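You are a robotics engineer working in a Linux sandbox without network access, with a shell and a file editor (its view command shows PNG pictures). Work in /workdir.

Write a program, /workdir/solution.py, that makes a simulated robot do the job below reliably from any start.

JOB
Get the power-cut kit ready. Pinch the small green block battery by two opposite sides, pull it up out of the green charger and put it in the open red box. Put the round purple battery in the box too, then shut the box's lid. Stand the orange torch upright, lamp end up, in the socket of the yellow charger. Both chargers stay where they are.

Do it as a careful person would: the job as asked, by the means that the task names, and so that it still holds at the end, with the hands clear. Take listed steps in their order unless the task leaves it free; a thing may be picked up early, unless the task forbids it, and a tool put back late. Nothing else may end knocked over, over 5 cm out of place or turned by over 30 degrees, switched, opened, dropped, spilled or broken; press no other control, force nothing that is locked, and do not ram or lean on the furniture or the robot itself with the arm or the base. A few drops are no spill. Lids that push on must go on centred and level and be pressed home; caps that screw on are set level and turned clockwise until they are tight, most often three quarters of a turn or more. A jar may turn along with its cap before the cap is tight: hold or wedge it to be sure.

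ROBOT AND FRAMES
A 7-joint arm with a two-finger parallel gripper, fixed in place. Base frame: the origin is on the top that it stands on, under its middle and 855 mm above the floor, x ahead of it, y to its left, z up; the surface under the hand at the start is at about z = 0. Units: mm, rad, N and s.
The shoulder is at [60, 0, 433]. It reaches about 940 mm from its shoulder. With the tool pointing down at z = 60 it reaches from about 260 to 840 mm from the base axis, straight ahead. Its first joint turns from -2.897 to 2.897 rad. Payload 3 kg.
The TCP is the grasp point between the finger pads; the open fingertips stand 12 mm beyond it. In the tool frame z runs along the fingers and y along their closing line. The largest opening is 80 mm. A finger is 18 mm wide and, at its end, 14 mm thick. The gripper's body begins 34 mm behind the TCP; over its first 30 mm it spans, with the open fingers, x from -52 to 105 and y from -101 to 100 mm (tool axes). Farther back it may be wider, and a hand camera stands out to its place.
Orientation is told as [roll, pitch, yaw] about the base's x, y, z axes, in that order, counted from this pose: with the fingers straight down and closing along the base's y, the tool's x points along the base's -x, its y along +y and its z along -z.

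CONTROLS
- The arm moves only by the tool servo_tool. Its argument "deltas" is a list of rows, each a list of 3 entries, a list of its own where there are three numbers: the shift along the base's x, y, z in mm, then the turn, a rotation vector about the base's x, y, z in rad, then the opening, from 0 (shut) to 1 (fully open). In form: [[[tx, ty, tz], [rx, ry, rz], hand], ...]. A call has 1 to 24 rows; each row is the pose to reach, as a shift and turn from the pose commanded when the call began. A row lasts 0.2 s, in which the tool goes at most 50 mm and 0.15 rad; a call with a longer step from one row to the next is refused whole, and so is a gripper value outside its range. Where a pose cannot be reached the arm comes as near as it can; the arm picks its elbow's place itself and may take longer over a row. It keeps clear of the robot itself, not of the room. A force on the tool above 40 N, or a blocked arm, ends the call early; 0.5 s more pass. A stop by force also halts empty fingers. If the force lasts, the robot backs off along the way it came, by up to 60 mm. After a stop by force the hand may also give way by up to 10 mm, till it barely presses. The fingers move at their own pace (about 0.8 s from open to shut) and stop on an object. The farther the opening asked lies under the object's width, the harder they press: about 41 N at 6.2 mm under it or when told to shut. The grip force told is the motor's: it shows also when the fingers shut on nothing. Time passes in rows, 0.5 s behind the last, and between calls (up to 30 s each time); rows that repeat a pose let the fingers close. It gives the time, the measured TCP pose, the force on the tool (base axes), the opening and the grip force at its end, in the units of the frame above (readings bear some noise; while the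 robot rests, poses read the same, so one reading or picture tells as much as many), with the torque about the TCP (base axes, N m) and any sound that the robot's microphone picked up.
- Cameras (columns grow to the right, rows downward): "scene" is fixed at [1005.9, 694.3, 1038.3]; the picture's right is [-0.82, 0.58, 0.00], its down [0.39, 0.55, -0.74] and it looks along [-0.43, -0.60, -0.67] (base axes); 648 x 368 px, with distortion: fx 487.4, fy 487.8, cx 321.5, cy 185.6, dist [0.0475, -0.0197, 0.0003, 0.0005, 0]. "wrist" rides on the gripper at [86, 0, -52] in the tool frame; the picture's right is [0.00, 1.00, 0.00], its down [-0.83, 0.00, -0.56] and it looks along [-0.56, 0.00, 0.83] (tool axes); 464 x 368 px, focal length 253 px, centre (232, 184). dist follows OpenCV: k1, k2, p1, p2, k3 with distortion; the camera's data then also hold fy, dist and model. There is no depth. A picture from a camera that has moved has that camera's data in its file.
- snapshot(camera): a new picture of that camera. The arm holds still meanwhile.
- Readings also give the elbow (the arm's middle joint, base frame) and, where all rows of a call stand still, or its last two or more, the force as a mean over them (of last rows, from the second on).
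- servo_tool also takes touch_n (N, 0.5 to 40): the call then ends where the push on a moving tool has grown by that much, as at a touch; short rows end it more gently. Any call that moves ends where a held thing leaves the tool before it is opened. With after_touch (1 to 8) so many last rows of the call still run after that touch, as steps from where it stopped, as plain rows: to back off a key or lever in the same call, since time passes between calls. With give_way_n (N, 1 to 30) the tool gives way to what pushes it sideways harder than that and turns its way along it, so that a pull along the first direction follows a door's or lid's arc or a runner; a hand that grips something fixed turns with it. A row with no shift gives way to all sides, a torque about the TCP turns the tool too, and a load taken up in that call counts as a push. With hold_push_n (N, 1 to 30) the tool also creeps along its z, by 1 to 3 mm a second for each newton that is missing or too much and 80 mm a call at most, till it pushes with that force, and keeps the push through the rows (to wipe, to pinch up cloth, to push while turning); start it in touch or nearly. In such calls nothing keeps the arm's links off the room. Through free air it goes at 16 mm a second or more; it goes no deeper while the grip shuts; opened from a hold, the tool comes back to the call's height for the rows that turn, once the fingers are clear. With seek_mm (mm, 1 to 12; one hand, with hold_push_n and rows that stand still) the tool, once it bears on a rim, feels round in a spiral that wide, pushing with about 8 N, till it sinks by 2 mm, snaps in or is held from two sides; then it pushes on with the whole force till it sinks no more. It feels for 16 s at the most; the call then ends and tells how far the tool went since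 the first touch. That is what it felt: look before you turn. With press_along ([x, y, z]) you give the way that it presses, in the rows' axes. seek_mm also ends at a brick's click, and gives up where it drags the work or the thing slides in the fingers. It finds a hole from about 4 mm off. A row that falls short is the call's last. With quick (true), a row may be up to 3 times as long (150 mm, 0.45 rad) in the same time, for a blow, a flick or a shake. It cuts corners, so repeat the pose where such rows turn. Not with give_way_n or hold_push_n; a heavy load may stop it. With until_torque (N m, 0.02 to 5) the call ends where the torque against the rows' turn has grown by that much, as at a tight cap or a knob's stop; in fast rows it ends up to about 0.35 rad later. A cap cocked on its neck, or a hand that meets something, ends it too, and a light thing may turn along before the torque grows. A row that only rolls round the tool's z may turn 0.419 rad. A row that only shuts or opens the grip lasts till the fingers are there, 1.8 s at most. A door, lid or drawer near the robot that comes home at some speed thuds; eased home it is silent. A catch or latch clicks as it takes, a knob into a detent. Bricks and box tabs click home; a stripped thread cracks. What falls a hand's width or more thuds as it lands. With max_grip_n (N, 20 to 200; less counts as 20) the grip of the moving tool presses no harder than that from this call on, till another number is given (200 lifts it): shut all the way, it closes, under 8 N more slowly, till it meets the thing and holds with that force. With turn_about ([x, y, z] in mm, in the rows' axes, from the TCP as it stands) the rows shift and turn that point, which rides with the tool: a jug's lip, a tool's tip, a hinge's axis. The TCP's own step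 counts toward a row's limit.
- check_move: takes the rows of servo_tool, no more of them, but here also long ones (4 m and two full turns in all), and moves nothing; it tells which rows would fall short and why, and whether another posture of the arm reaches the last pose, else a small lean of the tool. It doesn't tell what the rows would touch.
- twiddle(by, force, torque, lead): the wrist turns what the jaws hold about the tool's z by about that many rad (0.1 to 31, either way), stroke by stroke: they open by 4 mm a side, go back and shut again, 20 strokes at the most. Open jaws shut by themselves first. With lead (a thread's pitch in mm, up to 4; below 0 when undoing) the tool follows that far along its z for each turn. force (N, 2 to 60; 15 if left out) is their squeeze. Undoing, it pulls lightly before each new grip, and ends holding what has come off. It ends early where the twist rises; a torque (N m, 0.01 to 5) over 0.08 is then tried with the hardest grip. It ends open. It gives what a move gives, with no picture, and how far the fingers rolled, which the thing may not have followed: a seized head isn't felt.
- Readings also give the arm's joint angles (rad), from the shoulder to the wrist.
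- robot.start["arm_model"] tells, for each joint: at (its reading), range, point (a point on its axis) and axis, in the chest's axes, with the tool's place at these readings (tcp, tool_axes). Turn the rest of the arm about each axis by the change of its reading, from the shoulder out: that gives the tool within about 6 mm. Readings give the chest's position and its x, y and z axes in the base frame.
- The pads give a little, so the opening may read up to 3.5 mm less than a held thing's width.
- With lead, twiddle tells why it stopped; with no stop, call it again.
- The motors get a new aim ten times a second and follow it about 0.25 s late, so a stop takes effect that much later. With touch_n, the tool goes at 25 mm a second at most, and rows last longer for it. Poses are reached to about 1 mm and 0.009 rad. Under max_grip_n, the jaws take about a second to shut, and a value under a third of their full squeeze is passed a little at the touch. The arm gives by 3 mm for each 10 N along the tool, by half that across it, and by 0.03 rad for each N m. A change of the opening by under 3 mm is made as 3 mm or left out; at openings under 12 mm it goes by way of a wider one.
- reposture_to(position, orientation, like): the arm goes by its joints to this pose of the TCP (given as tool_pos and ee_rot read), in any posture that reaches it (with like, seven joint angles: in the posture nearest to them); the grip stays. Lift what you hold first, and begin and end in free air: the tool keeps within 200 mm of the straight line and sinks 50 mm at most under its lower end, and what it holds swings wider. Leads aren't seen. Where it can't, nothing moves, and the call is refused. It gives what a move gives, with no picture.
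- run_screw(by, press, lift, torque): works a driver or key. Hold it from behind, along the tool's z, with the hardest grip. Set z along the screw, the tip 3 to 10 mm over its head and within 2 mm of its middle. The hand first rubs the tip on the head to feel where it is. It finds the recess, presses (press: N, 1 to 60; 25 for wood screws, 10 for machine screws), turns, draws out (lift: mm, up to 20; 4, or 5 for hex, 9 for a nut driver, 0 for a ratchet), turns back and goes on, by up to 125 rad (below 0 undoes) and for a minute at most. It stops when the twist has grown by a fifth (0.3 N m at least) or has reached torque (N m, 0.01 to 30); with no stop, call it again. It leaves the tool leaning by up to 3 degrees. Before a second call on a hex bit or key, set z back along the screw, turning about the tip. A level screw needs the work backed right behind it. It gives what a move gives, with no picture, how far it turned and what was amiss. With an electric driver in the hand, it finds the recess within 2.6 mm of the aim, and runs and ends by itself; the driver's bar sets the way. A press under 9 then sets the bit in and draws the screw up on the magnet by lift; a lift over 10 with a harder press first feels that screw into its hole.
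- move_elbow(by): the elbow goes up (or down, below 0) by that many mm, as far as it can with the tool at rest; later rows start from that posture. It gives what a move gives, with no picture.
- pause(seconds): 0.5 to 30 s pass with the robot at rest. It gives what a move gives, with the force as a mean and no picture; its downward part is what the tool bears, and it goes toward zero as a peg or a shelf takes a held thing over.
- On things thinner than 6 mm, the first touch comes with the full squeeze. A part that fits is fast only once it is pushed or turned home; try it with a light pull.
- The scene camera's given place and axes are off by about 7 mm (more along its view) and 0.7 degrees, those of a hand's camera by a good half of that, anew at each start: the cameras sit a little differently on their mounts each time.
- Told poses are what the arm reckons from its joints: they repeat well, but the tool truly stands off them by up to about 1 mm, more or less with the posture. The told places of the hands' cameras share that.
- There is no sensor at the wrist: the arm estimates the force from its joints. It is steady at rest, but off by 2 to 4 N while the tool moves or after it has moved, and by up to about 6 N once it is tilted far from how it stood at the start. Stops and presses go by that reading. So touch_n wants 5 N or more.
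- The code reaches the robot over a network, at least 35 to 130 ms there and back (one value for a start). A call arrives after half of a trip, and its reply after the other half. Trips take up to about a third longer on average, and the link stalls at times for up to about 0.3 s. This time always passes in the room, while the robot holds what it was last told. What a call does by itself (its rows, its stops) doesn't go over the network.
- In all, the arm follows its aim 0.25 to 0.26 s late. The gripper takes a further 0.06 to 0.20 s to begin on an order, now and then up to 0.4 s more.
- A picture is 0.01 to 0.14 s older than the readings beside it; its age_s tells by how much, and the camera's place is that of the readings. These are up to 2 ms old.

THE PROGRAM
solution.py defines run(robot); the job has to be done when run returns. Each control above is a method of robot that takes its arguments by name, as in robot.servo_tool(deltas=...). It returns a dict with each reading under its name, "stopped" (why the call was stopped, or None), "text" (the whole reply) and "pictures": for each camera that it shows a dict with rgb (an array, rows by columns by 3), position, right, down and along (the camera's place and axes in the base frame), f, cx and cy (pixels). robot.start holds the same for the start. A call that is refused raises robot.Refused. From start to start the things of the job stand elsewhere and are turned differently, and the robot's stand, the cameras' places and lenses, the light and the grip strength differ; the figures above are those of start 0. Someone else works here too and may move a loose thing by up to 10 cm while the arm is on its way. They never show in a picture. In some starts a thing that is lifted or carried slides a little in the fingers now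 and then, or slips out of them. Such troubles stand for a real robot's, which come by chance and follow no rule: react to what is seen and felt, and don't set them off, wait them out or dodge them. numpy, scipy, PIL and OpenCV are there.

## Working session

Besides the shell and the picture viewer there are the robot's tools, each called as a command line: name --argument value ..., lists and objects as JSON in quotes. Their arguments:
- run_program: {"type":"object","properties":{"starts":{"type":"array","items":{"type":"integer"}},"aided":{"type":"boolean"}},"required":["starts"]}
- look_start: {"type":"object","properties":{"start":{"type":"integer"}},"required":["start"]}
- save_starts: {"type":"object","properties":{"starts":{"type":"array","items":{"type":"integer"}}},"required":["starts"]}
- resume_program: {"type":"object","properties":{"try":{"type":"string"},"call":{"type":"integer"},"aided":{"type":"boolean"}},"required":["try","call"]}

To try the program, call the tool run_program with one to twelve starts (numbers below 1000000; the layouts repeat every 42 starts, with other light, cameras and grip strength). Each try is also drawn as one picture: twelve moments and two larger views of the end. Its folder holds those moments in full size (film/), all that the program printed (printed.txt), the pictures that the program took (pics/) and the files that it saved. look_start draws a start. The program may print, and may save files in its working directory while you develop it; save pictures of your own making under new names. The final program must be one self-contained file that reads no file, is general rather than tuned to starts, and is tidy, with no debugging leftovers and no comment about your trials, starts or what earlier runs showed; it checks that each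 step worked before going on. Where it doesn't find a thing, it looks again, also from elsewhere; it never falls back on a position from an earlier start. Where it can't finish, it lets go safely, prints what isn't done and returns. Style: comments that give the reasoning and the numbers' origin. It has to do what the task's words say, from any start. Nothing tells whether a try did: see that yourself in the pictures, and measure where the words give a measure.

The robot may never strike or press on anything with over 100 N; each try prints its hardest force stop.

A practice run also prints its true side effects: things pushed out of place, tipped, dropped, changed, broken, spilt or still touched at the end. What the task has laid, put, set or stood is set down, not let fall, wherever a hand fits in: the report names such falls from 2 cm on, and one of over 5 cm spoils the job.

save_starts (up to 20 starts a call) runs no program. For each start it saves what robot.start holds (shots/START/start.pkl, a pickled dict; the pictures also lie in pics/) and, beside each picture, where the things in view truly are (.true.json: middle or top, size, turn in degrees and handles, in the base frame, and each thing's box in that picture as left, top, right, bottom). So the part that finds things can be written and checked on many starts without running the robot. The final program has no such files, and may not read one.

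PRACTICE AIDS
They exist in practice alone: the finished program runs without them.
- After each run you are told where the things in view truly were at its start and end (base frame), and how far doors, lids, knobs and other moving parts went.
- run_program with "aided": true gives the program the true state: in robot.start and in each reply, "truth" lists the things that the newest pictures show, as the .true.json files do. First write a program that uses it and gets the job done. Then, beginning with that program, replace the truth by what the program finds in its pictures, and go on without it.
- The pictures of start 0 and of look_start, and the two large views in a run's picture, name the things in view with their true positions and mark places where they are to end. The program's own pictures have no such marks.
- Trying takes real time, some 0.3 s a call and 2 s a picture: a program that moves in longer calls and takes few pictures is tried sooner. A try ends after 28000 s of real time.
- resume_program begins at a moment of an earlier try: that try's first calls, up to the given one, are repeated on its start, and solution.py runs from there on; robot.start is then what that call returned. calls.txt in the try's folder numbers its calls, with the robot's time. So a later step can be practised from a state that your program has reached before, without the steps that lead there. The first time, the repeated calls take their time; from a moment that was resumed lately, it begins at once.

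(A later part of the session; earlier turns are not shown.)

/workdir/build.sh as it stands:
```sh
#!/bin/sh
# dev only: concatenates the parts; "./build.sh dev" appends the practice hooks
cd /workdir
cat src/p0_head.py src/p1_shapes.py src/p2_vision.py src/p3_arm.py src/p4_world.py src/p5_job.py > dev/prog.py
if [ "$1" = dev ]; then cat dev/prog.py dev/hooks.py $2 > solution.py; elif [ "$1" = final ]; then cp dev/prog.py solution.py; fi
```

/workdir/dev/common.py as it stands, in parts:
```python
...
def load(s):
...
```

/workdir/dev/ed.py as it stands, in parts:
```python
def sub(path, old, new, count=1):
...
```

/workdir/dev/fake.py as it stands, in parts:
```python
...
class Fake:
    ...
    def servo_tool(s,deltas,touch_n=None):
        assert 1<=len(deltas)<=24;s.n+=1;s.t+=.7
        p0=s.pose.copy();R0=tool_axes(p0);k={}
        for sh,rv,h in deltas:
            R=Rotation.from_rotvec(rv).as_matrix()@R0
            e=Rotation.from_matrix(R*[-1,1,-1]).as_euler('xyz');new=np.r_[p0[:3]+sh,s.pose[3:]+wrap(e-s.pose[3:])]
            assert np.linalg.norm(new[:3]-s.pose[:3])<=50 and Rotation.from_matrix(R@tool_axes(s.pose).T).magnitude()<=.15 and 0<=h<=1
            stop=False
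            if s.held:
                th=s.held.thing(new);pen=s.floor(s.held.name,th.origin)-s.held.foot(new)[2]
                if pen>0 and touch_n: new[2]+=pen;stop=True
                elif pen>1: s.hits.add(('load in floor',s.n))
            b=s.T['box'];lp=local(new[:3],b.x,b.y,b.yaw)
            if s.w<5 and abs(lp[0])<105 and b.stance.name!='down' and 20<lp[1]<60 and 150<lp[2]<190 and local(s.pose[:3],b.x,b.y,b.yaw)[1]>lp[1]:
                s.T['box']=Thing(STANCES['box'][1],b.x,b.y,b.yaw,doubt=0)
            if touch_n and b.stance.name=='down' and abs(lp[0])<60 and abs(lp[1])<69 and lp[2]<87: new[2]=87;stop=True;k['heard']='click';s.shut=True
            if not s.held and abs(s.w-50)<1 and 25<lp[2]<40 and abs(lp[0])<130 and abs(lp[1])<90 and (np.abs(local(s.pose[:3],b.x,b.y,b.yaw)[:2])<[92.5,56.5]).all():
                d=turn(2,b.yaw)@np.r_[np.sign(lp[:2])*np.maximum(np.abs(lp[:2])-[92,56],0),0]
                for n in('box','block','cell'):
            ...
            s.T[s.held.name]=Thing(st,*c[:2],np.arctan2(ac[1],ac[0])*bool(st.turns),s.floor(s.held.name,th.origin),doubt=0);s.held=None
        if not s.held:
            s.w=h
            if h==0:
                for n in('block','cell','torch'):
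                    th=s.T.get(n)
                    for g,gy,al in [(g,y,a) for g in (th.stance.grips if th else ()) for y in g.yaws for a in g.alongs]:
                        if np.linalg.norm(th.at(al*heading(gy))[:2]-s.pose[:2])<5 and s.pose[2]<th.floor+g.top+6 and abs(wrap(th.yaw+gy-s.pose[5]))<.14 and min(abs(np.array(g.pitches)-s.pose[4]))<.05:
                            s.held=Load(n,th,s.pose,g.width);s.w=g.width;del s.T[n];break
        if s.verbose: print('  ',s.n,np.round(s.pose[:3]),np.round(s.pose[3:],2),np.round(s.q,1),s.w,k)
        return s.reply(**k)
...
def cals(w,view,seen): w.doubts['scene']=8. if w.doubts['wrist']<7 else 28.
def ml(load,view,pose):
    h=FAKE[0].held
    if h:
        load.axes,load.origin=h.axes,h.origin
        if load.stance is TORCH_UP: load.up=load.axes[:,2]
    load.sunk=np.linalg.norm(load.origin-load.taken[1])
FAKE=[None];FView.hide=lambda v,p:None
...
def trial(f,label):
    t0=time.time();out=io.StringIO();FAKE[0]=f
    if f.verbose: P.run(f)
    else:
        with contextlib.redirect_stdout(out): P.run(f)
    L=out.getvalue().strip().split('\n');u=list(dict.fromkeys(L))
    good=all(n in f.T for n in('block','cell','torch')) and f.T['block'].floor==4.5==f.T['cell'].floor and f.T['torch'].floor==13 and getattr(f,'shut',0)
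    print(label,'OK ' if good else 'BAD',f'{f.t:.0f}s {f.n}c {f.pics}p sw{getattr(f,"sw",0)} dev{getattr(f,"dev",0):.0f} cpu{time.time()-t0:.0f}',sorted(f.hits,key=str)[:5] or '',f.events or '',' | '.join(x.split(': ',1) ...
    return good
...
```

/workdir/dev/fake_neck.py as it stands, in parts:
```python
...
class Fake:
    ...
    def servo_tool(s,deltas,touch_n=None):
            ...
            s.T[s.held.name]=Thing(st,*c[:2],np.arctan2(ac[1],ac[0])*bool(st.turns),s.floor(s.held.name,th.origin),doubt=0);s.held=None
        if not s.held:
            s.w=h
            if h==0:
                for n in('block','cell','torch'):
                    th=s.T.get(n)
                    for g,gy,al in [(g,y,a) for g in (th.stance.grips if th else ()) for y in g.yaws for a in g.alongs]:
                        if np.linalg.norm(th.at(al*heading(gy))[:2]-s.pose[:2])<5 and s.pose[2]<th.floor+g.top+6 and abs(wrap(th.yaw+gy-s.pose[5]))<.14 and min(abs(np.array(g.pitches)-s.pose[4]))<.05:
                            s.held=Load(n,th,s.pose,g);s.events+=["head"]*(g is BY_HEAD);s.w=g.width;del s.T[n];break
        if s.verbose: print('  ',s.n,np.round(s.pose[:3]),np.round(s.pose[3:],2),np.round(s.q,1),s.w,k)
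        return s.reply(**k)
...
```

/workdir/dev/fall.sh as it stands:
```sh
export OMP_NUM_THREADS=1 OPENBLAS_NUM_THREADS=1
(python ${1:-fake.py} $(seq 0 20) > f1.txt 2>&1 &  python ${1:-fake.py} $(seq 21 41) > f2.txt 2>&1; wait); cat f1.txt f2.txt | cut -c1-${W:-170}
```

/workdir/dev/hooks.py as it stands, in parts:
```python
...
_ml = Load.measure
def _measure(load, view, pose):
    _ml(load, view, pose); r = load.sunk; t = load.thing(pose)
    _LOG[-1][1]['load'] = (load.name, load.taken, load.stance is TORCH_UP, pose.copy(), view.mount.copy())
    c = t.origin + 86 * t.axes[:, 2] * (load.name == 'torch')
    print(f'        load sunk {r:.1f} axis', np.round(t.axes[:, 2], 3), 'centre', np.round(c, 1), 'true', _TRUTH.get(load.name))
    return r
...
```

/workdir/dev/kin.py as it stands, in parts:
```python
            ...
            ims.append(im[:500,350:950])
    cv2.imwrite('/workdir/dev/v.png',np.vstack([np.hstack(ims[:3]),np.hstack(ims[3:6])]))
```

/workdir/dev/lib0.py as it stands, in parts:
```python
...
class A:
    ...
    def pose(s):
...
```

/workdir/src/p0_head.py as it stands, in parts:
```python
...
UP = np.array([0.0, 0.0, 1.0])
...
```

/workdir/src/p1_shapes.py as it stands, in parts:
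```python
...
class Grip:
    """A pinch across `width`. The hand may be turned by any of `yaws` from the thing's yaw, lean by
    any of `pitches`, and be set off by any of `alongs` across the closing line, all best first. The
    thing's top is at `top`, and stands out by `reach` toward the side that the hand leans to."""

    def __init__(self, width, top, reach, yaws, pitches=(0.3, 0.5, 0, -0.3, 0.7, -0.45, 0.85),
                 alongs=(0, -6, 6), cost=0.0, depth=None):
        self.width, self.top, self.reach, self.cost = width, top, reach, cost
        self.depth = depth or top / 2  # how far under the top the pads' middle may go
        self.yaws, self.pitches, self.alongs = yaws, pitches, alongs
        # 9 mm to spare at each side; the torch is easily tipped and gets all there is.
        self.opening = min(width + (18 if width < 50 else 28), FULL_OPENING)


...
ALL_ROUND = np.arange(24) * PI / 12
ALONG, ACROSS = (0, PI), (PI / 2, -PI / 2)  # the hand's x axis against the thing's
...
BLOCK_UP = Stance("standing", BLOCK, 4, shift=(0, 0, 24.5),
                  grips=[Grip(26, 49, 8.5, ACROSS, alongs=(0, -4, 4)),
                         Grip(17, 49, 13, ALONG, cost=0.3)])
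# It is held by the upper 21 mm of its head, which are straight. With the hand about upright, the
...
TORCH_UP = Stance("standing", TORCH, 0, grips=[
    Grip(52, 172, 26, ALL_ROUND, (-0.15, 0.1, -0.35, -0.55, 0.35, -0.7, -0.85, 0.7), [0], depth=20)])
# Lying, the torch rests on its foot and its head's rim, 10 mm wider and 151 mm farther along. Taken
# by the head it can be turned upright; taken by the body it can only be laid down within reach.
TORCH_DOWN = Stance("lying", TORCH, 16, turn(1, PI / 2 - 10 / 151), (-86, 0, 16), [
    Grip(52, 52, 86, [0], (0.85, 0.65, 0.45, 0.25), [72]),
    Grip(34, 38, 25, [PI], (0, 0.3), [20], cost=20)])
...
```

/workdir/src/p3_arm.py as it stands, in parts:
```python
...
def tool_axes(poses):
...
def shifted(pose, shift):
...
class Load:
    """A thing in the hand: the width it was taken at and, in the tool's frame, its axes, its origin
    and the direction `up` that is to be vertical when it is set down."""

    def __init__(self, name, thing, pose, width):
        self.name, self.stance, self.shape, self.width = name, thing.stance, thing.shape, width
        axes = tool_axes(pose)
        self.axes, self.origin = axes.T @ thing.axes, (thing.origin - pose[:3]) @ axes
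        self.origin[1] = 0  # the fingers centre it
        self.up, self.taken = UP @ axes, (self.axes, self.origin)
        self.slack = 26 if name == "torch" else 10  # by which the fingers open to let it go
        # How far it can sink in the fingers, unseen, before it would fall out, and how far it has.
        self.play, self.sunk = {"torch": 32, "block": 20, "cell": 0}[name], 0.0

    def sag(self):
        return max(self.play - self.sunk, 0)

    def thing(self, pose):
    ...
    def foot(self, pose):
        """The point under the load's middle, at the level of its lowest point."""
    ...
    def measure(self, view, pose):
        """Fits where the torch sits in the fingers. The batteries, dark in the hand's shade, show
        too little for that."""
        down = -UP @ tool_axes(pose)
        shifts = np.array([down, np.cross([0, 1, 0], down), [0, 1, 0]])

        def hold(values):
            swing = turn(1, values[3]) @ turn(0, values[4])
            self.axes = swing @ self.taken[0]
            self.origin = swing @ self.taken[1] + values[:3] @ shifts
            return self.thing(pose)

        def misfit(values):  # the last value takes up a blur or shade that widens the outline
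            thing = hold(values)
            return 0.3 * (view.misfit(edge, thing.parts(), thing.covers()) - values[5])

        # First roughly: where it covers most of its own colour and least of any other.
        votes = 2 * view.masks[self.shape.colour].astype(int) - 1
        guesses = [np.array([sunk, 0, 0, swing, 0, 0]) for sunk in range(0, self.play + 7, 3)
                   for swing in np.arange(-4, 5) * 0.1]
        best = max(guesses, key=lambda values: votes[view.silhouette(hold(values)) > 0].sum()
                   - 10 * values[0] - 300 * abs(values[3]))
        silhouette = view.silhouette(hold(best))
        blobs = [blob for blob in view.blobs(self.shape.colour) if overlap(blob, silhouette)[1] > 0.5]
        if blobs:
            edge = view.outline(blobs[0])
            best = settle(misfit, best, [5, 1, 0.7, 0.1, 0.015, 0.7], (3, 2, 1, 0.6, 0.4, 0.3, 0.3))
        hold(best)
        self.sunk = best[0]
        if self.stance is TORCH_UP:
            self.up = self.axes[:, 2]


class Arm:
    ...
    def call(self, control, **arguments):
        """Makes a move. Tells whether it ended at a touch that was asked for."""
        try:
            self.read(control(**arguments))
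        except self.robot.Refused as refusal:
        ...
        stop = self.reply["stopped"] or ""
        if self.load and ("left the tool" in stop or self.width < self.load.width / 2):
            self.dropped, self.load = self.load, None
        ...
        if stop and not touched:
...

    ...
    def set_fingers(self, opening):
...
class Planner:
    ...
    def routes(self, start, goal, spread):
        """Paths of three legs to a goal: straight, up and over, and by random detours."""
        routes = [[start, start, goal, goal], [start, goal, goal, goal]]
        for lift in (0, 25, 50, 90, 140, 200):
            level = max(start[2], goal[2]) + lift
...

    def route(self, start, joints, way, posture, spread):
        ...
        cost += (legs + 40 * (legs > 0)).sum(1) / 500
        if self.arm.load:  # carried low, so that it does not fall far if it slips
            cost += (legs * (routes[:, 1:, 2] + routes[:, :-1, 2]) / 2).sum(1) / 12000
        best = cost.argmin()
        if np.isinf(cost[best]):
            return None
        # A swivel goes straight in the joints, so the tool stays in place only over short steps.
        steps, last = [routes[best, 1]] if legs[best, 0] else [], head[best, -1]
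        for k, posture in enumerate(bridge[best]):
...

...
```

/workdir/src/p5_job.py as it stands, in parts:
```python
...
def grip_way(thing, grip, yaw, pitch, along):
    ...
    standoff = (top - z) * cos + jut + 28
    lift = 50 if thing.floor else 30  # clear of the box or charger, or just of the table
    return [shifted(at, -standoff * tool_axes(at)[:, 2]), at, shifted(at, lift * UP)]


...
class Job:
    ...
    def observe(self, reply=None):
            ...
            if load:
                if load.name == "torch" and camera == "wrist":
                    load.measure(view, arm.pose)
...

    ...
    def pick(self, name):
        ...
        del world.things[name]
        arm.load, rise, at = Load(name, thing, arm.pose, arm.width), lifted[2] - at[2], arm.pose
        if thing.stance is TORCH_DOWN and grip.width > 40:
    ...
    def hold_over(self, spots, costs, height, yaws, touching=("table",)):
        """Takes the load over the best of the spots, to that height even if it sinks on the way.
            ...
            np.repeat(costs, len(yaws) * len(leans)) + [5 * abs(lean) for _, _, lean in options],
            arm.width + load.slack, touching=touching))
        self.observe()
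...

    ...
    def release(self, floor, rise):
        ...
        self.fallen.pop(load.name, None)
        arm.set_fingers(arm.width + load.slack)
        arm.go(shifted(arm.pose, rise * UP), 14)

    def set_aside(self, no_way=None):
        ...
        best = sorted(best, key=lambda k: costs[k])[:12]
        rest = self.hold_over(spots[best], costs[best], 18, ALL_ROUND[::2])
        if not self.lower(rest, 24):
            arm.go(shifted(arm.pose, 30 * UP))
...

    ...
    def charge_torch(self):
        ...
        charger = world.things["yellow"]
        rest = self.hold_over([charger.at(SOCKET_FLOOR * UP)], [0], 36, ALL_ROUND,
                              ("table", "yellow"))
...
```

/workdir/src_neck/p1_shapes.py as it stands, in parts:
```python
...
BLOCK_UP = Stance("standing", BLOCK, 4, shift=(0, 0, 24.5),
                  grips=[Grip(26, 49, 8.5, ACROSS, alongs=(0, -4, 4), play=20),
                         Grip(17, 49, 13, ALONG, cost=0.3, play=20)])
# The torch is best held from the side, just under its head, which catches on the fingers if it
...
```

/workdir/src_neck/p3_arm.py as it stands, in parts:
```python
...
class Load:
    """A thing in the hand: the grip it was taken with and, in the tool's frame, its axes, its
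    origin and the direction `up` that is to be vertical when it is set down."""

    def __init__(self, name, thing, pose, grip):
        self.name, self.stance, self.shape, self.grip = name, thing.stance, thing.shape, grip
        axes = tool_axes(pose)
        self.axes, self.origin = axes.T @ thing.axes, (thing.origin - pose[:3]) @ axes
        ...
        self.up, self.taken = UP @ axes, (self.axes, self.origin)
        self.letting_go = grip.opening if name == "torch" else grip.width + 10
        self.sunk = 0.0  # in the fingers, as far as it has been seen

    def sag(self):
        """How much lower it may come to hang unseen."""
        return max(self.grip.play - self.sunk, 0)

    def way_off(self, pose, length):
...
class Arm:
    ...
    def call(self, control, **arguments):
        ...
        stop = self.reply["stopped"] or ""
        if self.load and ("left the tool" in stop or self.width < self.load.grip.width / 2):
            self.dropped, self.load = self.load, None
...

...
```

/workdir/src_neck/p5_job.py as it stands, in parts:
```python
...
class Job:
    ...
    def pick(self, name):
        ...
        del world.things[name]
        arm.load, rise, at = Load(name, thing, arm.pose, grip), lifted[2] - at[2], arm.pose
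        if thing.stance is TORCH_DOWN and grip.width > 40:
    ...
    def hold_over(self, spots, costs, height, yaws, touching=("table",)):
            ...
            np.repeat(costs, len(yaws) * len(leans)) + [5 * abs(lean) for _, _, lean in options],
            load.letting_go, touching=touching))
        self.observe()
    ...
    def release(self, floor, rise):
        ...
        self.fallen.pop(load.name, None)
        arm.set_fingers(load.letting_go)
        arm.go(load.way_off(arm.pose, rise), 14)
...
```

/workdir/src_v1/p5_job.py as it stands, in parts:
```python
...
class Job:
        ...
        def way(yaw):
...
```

```bash
cd /workdir; cat > /tmp/e1.py <<'EOF'
import sys; sys.path.insert(0,'/workdir/dev')
from ed import sub
p='src/p1_shapes.py'
sub(p,'''    thing's top is at `top`, and stands out by `reach` toward the side that the hand leans to."""
''','''    thing's top is at `top`, and stands out by `reach` toward the side that the hand leans to.
    `play` is how far it can sink in the fingers and still be held."""
''')
sub(p,'''                 alongs=(0, -6, 6), cost=0.0, depth=None):
        self.width, self.top, self.reach, self.cost = width, top, reach, cost
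''','''                 alongs=(0, -6, 6), cost=0.0, depth=None, play=0):
        self.width, self.top, self.reach, self.cost, self.play = width, top, reach, cost, play
''')
sub(p,'''alongs=(0, -4, 4)),
                         Grip(17, 49, 13, ALONG, cost=0.3)])''','''alongs=(0, -4, 4), play=20),
                         Grip(17, 49, 13, ALONG, cost=0.3, play=20)])''')
sub(p,'''(-0.15, 0.1, -0.35, -0.55, 0.35, -0.7, -0.85, 0.7), [0], depth=20)])''','''(-0.15, 0.1, -0.35, -0.55, 0.35, -0.7, -0.85, 0.7), [0],
         depth=20, play=32)])''')
sub(p,'''(0.85, 0.65, 0.45, 0.25), [72]),''','''(0.85, 0.65, 0.45, 0.25, 0.1), [72], play=26),''')
p='src/p3_arm.py'
sub(p,'''    """A thing in the hand: the width it was taken at and, in the tool's frame, its axes, its origin
    and the direction `up` that is to be vertical when it is set down."""

    def __init__(self, name, thing, pose, width):
        self.name, self.stance, self.shape, self.width = name, thing.stance, thing.shape, width
''','''    """A thing in the hand: the grip it was taken with and, in the tool's frame, its axes, its
    origin and the direction `up` that is to be vertical when it is set down."""

    def __init__(self, name, thing, pose, grip):
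        self.name, self.stance, self.shape, self.grip = name, thing.stance, thing.shape, grip
''')
sub(p,'''        self.slack = 26 if name == "torch" else 10  # by which the fingers open to let it go
        # How far it can sink in the fingers, unseen, before it would fall out, and how far it has.
        self.play, self.sunk = {"torch": 32, "block": 20, "cell": 0}[name], 0.0

    def sag(self):
        return max(self.play - self.sunk, 0)
''','''        self.letting_go = grip.opening if name == "torch" else grip.width + 10
        self.sunk = 0.0  # in the fingers, as far as it has been seen

    def sag(self):
        """How much lower it may come to hang unseen."""
        return max(self.grip.play - self.sunk, 0)
''')
sub(p,'''        """Fits where the torch sits in the fingers. The batteries, dark in the hand's shade, show
        too little for that."""
        down = -UP @ tool_axes(pose)
''','''        """Fits where the torch hangs in the fingers. The batteries, dark in the hand's shade, show
        too little for that, and so does a torch that points away from the camera."""
        down = -UP @ tool_axes(pose)
        if self.stance is not TORCH_UP or down @ self.up > -0.9:
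            return
''')
sub(p,'''range(0, self.play + 7, 3)''','''range(0, 39, 3)''')
sub(p,'''        self.sunk = best[0]
        if self.stance is TORCH_UP:
            self.up = self.axes[:, 2]
''','''        self.sunk, self.up = best[0], self.axes[:, 2]
''')
sub(p,'self.width < self.load.width / 2','self.width < self.load.grip.width / 2')
sub(p,'''        """Paths of three legs to a goal: straight, up and over, and by random detours."""
        routes = [[start, start, goal, goal], [start, goal, goal, goal]]
''','''        """Paths of three legs to a goal: straight, level until just short of it, up and over, and
        by random detours."""
        routes = [[start, start, goal, goal], [start, goal, goal, goal]]
        back = np.append((start - goal)[:2], 0)
        back /= np.linalg.norm(back) + 1
        for short in (50, 65, 85):
            level = (short + 25) * back + (start[2] - goal[2]) * UP
            routes.append([start, shifted(goal, level), shifted(goal, short * back), goal])
''')
sub(p,'''        if self.arm.load:  # carried low, so that it does not fall far if it slips
            cost += (legs * (routes[:, 1:, 2] + routes[:, :-1, 2]) / 2).sum(1) / 12000
''','''        if self.arm.load:
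            # A load goes by a short and low route, in case it slips: the torch stays on its foot
            # after a fall of 40 mm, but hardly after one of 60.
            heights = (np.linspace(routes[:, :-1, 2], routes[:, 1:, 2], 5)
                       + self.arm.load.foot(start)[2] - start[2])
            cost += (legs * (30 + np.maximum(heights - 40, 0).mean(0))).sum(1) / 3000
''')
p='src/p5_job.py'
sub(p,'''if load.name == "torch" and camera == "wrist":''','''if camera == "wrist":''')
sub(p,'Load(name, thing, arm.pose, arm.width)','Load(name, thing, arm.pose, grip)')
sub(p,'''            arm.width + load.slack, touching=touching))''','''            load.letting_go, touching=touching))''')
sub(p,'arm.set_fingers(arm.width + load.slack)','arm.set_fingers(load.letting_go)')
sub(p,'''        rest = self.hold_over(spots[best], costs[best], 18, ALL_ROUND[::2])
''','''        # A torch whose head was out of the hand's reach is laid down pointing another way.
        yaws = arm.pose[5] + np.array([-2, -1.5, -1, 1, 1.5, 2])
        rest = self.hold_over(spots[best], costs[best], 18,
                              yaws if load.stance is TORCH_DOWN else ALL_ROUND[::2])
''')
sub(p,'[0], 36, ALL_ROUND,','[0], 32, ALL_ROUND,')
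sub(p,'''lift = 50 if thing.floor else 30''','''lift = 50 if thing.floor else 34''')
sub('dev/fake.py','Load(n,th,s.pose,g.width)','Load(n,th,s.pose,g)')
sub('dev/fake.py',"def ml(load,view,pose):\n    h=FAKE[0].held\n","def ml(load,view,pose):\n    h=FAKE[0].held\n    if load.stance is not TORCH_UP or (UP@tool_axes(pose))@load.up<.9: return\n")
sub('dev/fake.py',"            stop=False\n            if s.held:\n","            stop=False\n            if s.held and s.held.name=='torch': s.risk=getattr(s,'risk',0)+np.linalg.norm((new-s.pose)[:3])*np.array([1,s.held.foot(new)[2]>52])\n            if s.held:\n")
sub('dev/fake.py',"""cpu{time.time()-t0:.0f}',""","""cpu{time.time()-t0:.0f} {np.round(getattr(f,"risk",0))}',""")
sub('dev/hooks.py',"    _ml(load, view, pose); r = load.sunk; t = load.thing(pose)\n","    _ml(load, view, pose); r = load.sunk; t = load.thing(pose)\n    if load.name != 'torch': return\n")
EOF
python3 /tmp/e1.py; ./build.sh dev; cd dev; export OMP_NUM_THREADS=1; (python fake.py 21 1 3 12 & python fake.py 14 18 17 35; wait) | cut -c1-200; grep -n "play\|slack\|Load(" fake2.py
```

```text
21 OK  158s 112c 46p sw0 dev0 cpu20 [420. 141.]   
14 OK  172s 115c 46p sw2 dev5 cpu22 [434. 141.]   
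1 OK  151s 114c 46p sw2 dev7 cpu21 [483. 141.]   
18 OK  172s 118c 46p sw4 dev9 cpu34 [368. 141.]   
3 OK  147s 109c 46p sw2 dev5 cpu20 [288. 179.]   
17 OK  151s 109c 46p sw1 dev5 cpu20 [357. 141.]   
12 OK  175s 119c 46p sw4 dev12 cpu32 [324. 141.]   
35 OK  175s 121c 46p sw4 dev9 cpu19 [401. 141.]   
```

```bash
cd /workdir; sed -i 's/for short in (50, 65, 85):/for short in (45, 65):/' src/p3_arm.py; ./build.sh dev; cd dev; export OMP_NUM_THREADS=1; (python fake.py 21 1 3 12 & python fake.py 14 18 17 35; wait) | cut -c1-200; cat fake2.py
```

```text
21 OK  156s 111c 46p sw0 dev0 cpu21 [428. 280.]   
14 OK  169s 114c 46p sw2 dev5 cpu24 [441. 294.]   
1 OK  150s 113c 46p sw2 dev7 cpu22 [490. 326.]   
18 OK  169s 116c 46p sw3 dev9 cpu35 [377. 246.]   
3 OK  147s 109c 46p sw2 dev5 cpu21 [288. 179.]   
17 OK  149s 108c 46p sw1 dev5 cpu21 [367. 238.]   
12 OK  175s 119c 46p sw4 dev12 cpu33 [328. 218.]   
35 OK  174s 120c 46p sw4 dev11 cpu20 [505. 267.]   
"""fake with random shoves and slips"""
from fake import *
import traceback,os
SEED=int(os.environ.get('SEED',0))
class Rough(Fake):
    def __init__(s,start,verbose=False):
        s.slips=3;s.rows=0
        super().__init__(start,seed=1000*SEED+start,verbose=verbose)
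        s.when={n:s.rng.integers(150,700) for n in s.rng.choice(['cell','torch','box','cell','torch'],2)}
    def on_row(s):
        s.rows+=1
        for n,w in list(s.when.items()):
            th=s.T.get(n)
            if th and s.rows>w and np.linalg.norm(s.pose[:3]-th.place)>260:
                del s.when[n]
                if th.floor==0 and not(n=='box' and any(o.floor==4.5 for o in s.T.values())): s.shove(n,turn_by=0.3)
        if s.held and s.slips and s.rng.random()<1/70:
            s.slips-=1;n=s.held.name;foot=s.held.foot(s.pose);st=STANCES[n];st=st[0] if s.rng.random()<.5 else st[s.rng.integers(len(st))]
            b=s.T['box'];lp=local(foot,b.x,b.y,b.yaw)
            if n=='torch' and np.linalg.norm(foot[:2]-s.T['yellow'].place[:2])<4: s.T[n]=Thing(TORCH_UP,*foot[:2],0,13.,0);s.events.append('torch->socket')
            elif n=='block' and np.linalg.norm(foot[:2]-s.T['green'].place[:2])<4: g=s.T['green'];s.T[n]=Thing(BLOCK_UP,g.x,g.y,g.yaw,13.,0);s.events.append('block->slot')
            elif n!='torch' and (np.abs(lp[:2])<[75,38]).all(): s.T[n]=Thing(st,*foot[:2],s.rng.uniform(0,7)*bool(st.turns),4.5,0);s.events.append(n+'->box')
            elif not s.shove(n,110 if st is TORCH_DOWN else 60,st,foot,3.1) and not s.shove(n,170,st,foot,3.1): return
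            s.held=None;s.w=0;return 'the held thing left the tool'
if __name__=='__main__':
    for k in [int(a) for a in sys.argv[1:] if a!='v']:
        try: trial(Rough(k,'v' in sys.argv),k)
        except SystemExit: print('^',k)
        except Exception: print(k,'CRASH',traceback.format_exc()[-600:])
```

```bash
cd /workdir; sed -i 's/for short in (45, 65):/for short in (60, 75, 90, 110):/' src/p3_arm.py; ./build.sh dev; cd dev; W=150 ./fall.sh
```

```text
bash: ./fall.sh: Permission denied
```

```bash
cd /workdir/dev; W=150 sh fall.sh
```

```text
Still running in the background as job /tmp/bash_jobs.1000/6238658efdaa (pid 1926).
```

```bash
cat /tmp/bash_jobs.1000/6238658efdaa/stdout | cut -c1-130
```

```text
0 OK  159s 119c 46p sw4 dev12 cpu20 [252. 116.]   
1 OK  151s 114c 46p sw2 dev7 cpu21 [483. 146.]   
2 OK  159s 114c 46p sw3 dev9 cpu23 [380. 146.]   
3 OK  149s 110c 46p sw2 dev5 cpu21 [273. 146.]   
4 OK  187s 125c 46p sw5 dev13 cpu21 [338. 131.]   
5 OK  186s 119c 46p sw1 dev6 cpu30 [358. 146.]   
6 OK  164s 119c 46p sw1 dev2 cpu19 [285. 146.]   
7 OK  161s 114c 46p sw3 dev7 cpu20 [313. 202.]   
8 OK  202s 129c 48p sw2 dev104 cpu30 [415. 146.] [('unreached', 53)] ['draw[-0. -1.]'] NOWAY
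9 OK  156s 115c 46p sw2 dev11 cpu32 [418. 146.]   
10 OK  180s 123c 46p sw1 dev4 cpu20 [211. 116.]   
11 OK  155s 111c 46p sw1 dev5 cpu22 [362. 146.]   
12 OK  175s 119c 46p sw4 dev12 cpu32 [324. 146.]   
13 OK  170s 121c 46p sw2 dev1 cpu23 [432. 146.]   
14 OK  172s 115c 46p sw2 dev5 cpu25 [434. 146.]   
15 OK  172s 123c 46p sw4 dev13 cpu20 [450. 146.]   
16 OK  164s 119c 46p sw2 dev17 cpu18 [435. 146.]   
17 OK  151s 109c 46p sw1 dev5 cpu21 [357. 146.]   
18 OK  172s 118c 46p sw4 dev9 cpu35 [368. 146.]   
19 OK  147s 108c 46p sw1 dev5 cpu19 [286. 146.]   
20 OK  172s 118c 46p sw4 dev8 cpu21 [295. 146.]   
21 OK  158s 112c 46p sw0 dev0 cpu21 [420. 146.]   
22 OK  187s 122c 46p sw3 dev2 cpu24 [317. 206.]   
23 OK  170s 115c 46p sw3 dev22 cpu22 [439. 146.]   
24 OK  159s 115c 46p sw3 dev10 cpu23 [310. 200.]   
25 OK  146s 108c 46p sw0 dev0 cpu20 [271. 146.]   
26 OK  192s 139c 54p sw6 dev12 cpu24 [701. 166.]  ['aside:torch'] NOWAY
27 OK  140s 108c 46p sw2 dev12 cpu19 [316. 204.]   
28 OK  157s 115c 46p sw1 dev1 cpu33 [458. 146.]   
29 OK  205s 141c 54p sw2 dev3 cpu28 [501. 170.]  ['aside:torch'] NOWAY
30 OK  215s 148c 56p sw3 dev15 cpu39 [486. 146.] [('unreached', 103), ('unreached', 52)] ['aside:cell'] NOWAY
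31 OK  185s 123c 46p sw4 dev9 cpu57 [298. 146.]   
32 OK  187s 123c 46p sw6 dev147 cpu37 [413. 146.]   
33 OK  191s 138c 54p sw4 dev13 cpu42 [793. 146.]  ['aside:torch'] NOWAY
34 OK  157s 112c 46p sw1 dev5 cpu22 [418. 146.]   
35 OK  175s 121c 46p sw4 dev10 cpu20 [401. 146.]   
36 OK  168s 117c 46p sw3 dev11 cpu26 [464. 146.]   
37 OK  179s 131c 54p sw0 dev0 cpu28 [697. 146.]  ['aside:torch'] NOWAY
38 OK  198s 124c 46p sw6 dev147 cpu50 [458. 146.]   
39 OK  191s 137c 54p sw4 dev17 cpu20 [718. 146.]  ['aside:torch'] NOWAY
40 OK  152s 109c 46p sw1 dev1 cpu16 [359. 146.]   
41 OK  152s 111c 46p sw2 dev7 cpu20 [489. 146.]   
```

run_program --starts '[27,28,30,31,33,34,36,37,38,39,40,41]' --aided true

```text
start 27: the program ran to its end; ended at 179 s after 113 calls; force stops 0; side effects: none; picture: runs/017_start27/film.png
truly, at the start (base frame, mm): charged spare battery middle [500.0, -170.0, 38.0], turned 180.0 degrees; lunch box middle [443.0, 118.0, 22.0], turned 90.0 degrees; torch battery middle [640.0, -52.0, 16.0], turned 114.0 degrees; second lunch box lid middle [331.0, 119.0, 110.0], turned to 105.0 degrees (shut 0.0, open 105.0); orange torch middle [807.0, -5.0, 86.0], turned -152.0 degrees; torch charger cradle top [740.0, -170.0, 13.0], turned 180.0 degrees; spares cabinet bulbs drawer middle [469.0, -243.0, 375.0], slid to 0.0 (shut 0.0, open 120.0)
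truly, at the end (base frame, mm): lunch box middle [443.0, 118.0, 22.0], turned 90.0 degrees; second lunch box lid middle [446.0, 118.0, 67.0], turned to -0.0 degrees (shut 0.0, open 105.0); orange torch middle [740.0, -169.0, 99.0], turned 103.0 degrees; torch charger cradle top [740.0, -170.0, 13.0], turned 180.0 degrees; battery charger middle [500.0, -153.0, 17.0], turned 180.0 degrees; spares cabinet tape drawer middle [356.0, -243.0, 375.0], slid to 0.0 (shut 0.0, open 120.0); spares cabinet washers drawer middle [243.0, -243.0, 375.0], slid to 0.0 (shut 0.0, open 120.0)
truly, parts that move: second lunch box lid turns from 0 (shut) to 105 (open) degrees: 105 at the start, -0 to 105 on the way, -0 at the end; spares cabinet bulbs drawer slides from 0 (shut) to 120 (open) mm: 0 at the start, 0 to 0 on the way, 0 at the end; spares cabinet plugs drawer slides from 0 (shut) to 120 (open) mm: 0 at the start, 0 to 0 on the way, 0 at the end; spares cabinet washers drawer slides from 0 (shut) to 120 (open) mm: 0 at the start, 0 to 0 on the way, 0 at the end; spares cabinet found keys drawer slides from 0 (shut) to 120 (open) mm: 0 at the start, 0 to 0 on the way, 0 at the end; spares cabinet tape drawer slides from 0 (shut) to 120 (open) mm: 0 at the start, 0 to 0 on the way, 0 at the end; spares cabinet hooks drawer slides from 0 (shut) to 120 (open) mm: 0 at the start, 0 to 0 on the way, 0 at the end; water softener salt lid turns from 0 (shut) to 88 (open) degrees: -0 at the start, -0 to -0 on the way, -0 at the end
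Done.
cpu 25

start 28: the program ran to its end; ended at 127 s after 84 calls; force stops 0; side effects: none; picture: runs/017_start28/film.png
truly, at the start (base frame, mm): charged spare battery middle [600.0, -220.0, 38.0], turned 180.0 degrees; lunch box middle [453.0, 3.0, 22.0], turned -74.0 degrees; torch battery middle [636.0, -114.0, 16.0], turned -97.0 degrees; second lunch box lid middle [561.0, 33.0, 110.0], turned to 105.0 degrees (shut 0.0, open 105.0); orange torch middle [808.0, 111.0, 86.0], turned 158.0 degrees; torch charger cradle top [840.0, -220.0, 13.0], turned 180.0 degrees
truly, at the end (base frame, mm): charged spare battery middle [450.0, -35.0, 29.0], turned 106.0 degrees; lunch box middle [453.0, 3.0, 22.0], turned -74.0 degrees; torch battery middle [578.0, -83.0, 16.0], turned 77.0 degrees; second lunch box lid middle [561.0, 33.0, 110.0], turned to 105.0 degrees (shut 0.0, open 105.0); orange torch middle [808.0, 111.0, 86.0], turned 158.0 degrees; torch charger cradle top [840.0, -220.0, 13.0], turned 180.0 degrees; spares cabinet bulbs drawer middle [569.0, -293.0, 375.0], slid to 0.0 (shut 0.0, open 120.0); spares cabinet tape drawer middle [456.0, -293.0, 375.0], slid to 0.0 (shut 0.0, open 120.0); spares cabinet plugs drawer middle [569.0, -293.0, 443.0], slid to 0.0 (shut 0.0, open 120.0); spares cabinet hooks drawer middle [456.0, -293.0, 443.0], slid to 0.0 (shut 0.0, open 120.0); spares cabinet glides drawer middle [569.0, -293.0, 511.0], slid to 0.0 (shut 0.0, open 120.0); battery charger middle [600.0, -203.0, 17.0], turned 180.0 degrees; spares cabinet washers drawer middle [343.0, -293.0, 375.0], slid to 0.0 (shut 0.0, open 120.0); spares cabinet knobs drawer middle [456.0, -293.0, 511.0], slid to -0.0 (shut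 0.0, open 120.0); spares cabinet found keys drawer middle [343.0, -293.0, 443.0], slid to 0.0 (shut 0.0, open 120.0); spares cabinet pen cells drawer middle [569.0, -293.0, 579.0], slid to 0.0 (shut 0.0, open 120.0)
truly, parts that move: second lunch box lid turns from 0 (shut) to 105 (open) degrees: 105 at the start, 105 to 105 on the way, 105 at the end; spares cabinet bulbs drawer slides from 0 (shut) to 120 (open) mm: 0 at the start, 0 to 0 on the way, 0 at the end; spares cabinet tape drawer slides from 0 (shut) to 120 (open) mm: 0 at the start, 0 to 0 on the way, 0 at the end; spares cabinet plugs drawer slides from 0 (shut) to 120 (open) mm: 0 at the start, 0 to 0 on the way, 0 at the end; spares cabinet hooks drawer slides from 0 (shut) to 120 (open) mm: 0 at the start, 0 to 0 on the way, 0 at the end; spares cabinet glides drawer slides from 0 (shut) to 120 (open) mm: 0 at the start, 0 to 0 on the way, 0 at the end; spares cabinet pen cells drawer slides from 0 (shut) to 120 (open) mm: 0 at the start, 0 to 0 on the way, 0 at the end; spares cabinet washers drawer slides from 0 (shut) to 120 (open) mm: 0 at the start, 0 to 0 on the way, 0 at the end
the round battery in the box: the cell lies elsewhere than planned
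the round battery in the box: the arm finds no free way
the round battery in the box: the arm finds no free way
the round battery in the box: the arm finds no free way
the round battery in the box: the arm finds no free way
the round battery in the box: the arm finds no free way
the round battery in the box: the arm finds no free way
the round battery in the box: the arm finds no free way
the round battery in the box: the arm finds no free way
the round battery in the box: the arm finds no free way
the round battery in the box: the arm finds no free way
the round battery in the box: the arm finds no free way
the round battery in the box: the arm finds no free way
the round battery in the box: the arm finds no free way
the round battery in the box: the arm finds no free way
the round battery in the box: the arm finds no free way
the round battery in the box: the arm finds no free way
the round battery in the box: the arm finds no free way
the round battery in the box: the arm finds no free way
the round battery in the box: the arm finds no free way
the round battery in the box: the arm finds no free way
the round battery in the box: the arm finds no free way
the round battery in the box: the arm finds no free way
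the round battery in the box: the arm finds no free way
Not done: the round battery in the box, the lid shut, the torch in its charger, the hand clear
cpu 30

start 30: the program ran to its end; ended at 229 s after 126 calls; force stops 0; side effects: none; picture: runs/017_start30/film.png
truly, at the start (base frame, mm): charged spare battery middle [550.0, -220.0, 38.0], turned -180.0 degrees; lunch box middle [423.0, 9.0, 22.0], turned -102.0 degrees; torch battery middle [654.0, -127.0, 16.0], turned 31.0 degrees; second lunch box lid middle [532.0, -14.0, 110.0], turned to 105.0 degrees (shut 0.0, open 105.0); orange torch middle [668.0, 120.0, 86.0], turned 80.0 degrees; torch charger cradle top [790.0, -220.0, 13.0], turned -180.0 degrees
truly, at the end (base frame, mm): lunch box middle [424.0, 9.0, 22.0], turned -102.0 degrees; second lunch box lid middle [421.0, 9.0, 67.0], turned to -0.0 degrees (shut 0.0, open 105.0); orange torch middle [791.0, -219.0, 99.0], turned 20.0 degrees; torch charger cradle top [790.0, -220.0, 13.0], turned -180.0 degrees; spares cabinet bulbs drawer middle [520.0, -293.0, 375.0], slid to 0.0 (shut 0.0, open 120.0); spares cabinet tape drawer middle [407.0, -293.0, 375.0], slid to 0.0 (shut 0.0, open 120.0); spares cabinet plugs drawer middle [520.0, -293.0, 443.0], slid to 0.0 (shut 0.0, open 120.0); spares cabinet hooks drawer middle [407.0, -293.0, 443.0], slid to 0.0 (shut 0.0, open 120.0); battery charger middle [550.0, -203.0, 17.0], turned -180.0 degrees; spares cabinet washers drawer middle [294.0, -293.0, 375.0], slid to 0.0 (shut 0.0, open 120.0); spares cabinet glides drawer middle [520.0, -293.0, 511.0], slid to 0.0 (shut 0.0, open 120.0); spares cabinet knobs drawer middle [407.0, -293.0, 511.0], slid to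 -0.0 (shut 0.0, open 120.0); spares cabinet found keys drawer middle [294.0, -293.0, 443.0], slid to 0.0 (shut 0.0, open 120.0); spares cabinet valve caps drawer middle [294.0, -293.0, 511.0], slid to 0.0 (shut 0.0, open 120.0); battery charger plug middle [470.0, -388.0, 125.0], turned -180.0 degrees; spares cabinet pen cells drawer middle [520.0, -293.0, 579.0], slid to 0.0 (shut 0.0, open 120.0)
truly, parts that move: second lunch box lid turns from 0 (shut) to 105 (open) degrees: 105 at the start, -0 to 105 on the way, -0 at the end; spares cabinet bulbs drawer slides from 0 (shut) to 120 (open) mm: 0 at the start, 0 to 0 on the way, 0 at the end; spares cabinet plugs drawer slides from 0 (shut) to 120 (open) mm: 0 at the start, 0 to 0 on the way, 0 at the end; spares cabinet tape drawer slides from 0 (shut) to 120 (open) mm: 0 at the start, 0 to 0 on the way, 0 at the end; spares cabinet hooks drawer slides from 0 (shut) to 120 (open) mm: 0 at the start, 0 to 0 on the way, 0 at the end; spares cabinet glides drawer slides from 0 (shut) to 120 (open) mm: 0 at the start, 0 to 0 on the way, 0 at the end; spares cabinet washers drawer slides from 0 (shut) to 120 (open) mm: 0 at the start, 0 to 0 on the way, 0 at the end; spares cabinet knobs drawer slides from 0 (shut) to 120 (open) mm: -0 at the start, -0 to -0 on the way, -0 at the end
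Done.
cpu 43

start 31: the program ran to its end; ended at 233 s after 124 calls; force stops 0; side effects: none; picture: runs/017_start31/film.png
truly, at the start (base frame, mm): charged spare battery middle [600.0, -220.0, 38.0], turned -180.0 degrees; lunch box middle [533.0, 22.0, 22.0], turned -131.0 degrees; torch battery middle [704.0, -136.0, 16.0], turned -9.0 degrees; second lunch box lid middle [618.0, -51.0, 110.0], turned to 105.0 degrees (shut 0.0, open 105.0); orange torch middle [827.0, -48.0, 86.0], turned 114.0 degrees; torch charger cradle top [840.0, -220.0, 13.0], turned -180.0 degrees; spares cabinet bulbs drawer middle [570.0, -293.0, 375.0], slid to 0.0 (shut 0.0, open 120.0); spares cabinet plugs drawer middle [570.0, -293.0, 443.0], slid to 0.0 (shut 0.0, open 120.0); spares cabinet tape drawer middle [457.0, -293.0, 375.0], slid to 0.0 (shut 0.0, open 120.0); spares cabinet pen cells drawer middle [570.0, -293.0, 579.0], slid to 0.0 (shut 0.0, open 120.0); battery charger middle [600.0, -203.0, 17.0], turned -180.0 degrees; spares cabinet knobs drawer middle [457.0, -293.0, 511.0], slid to -0.0 (shut 0.0, open 120.0); torch charger middle [840.0, -203.0, 17.0], turned -180.0 degrees; torch charger plug middle [760.0, -388.0, 125.0], turned -180.0 degrees; spares cabinet torch cells drawer middle [457.0, -293.0, 579.0], slid to 0.0 (shut 0.0, open 120.0); spares cabinet washers drawer middle [344.0, -293.0, 375.0], slid to 0.0 (shut 0.0, open 120.0)
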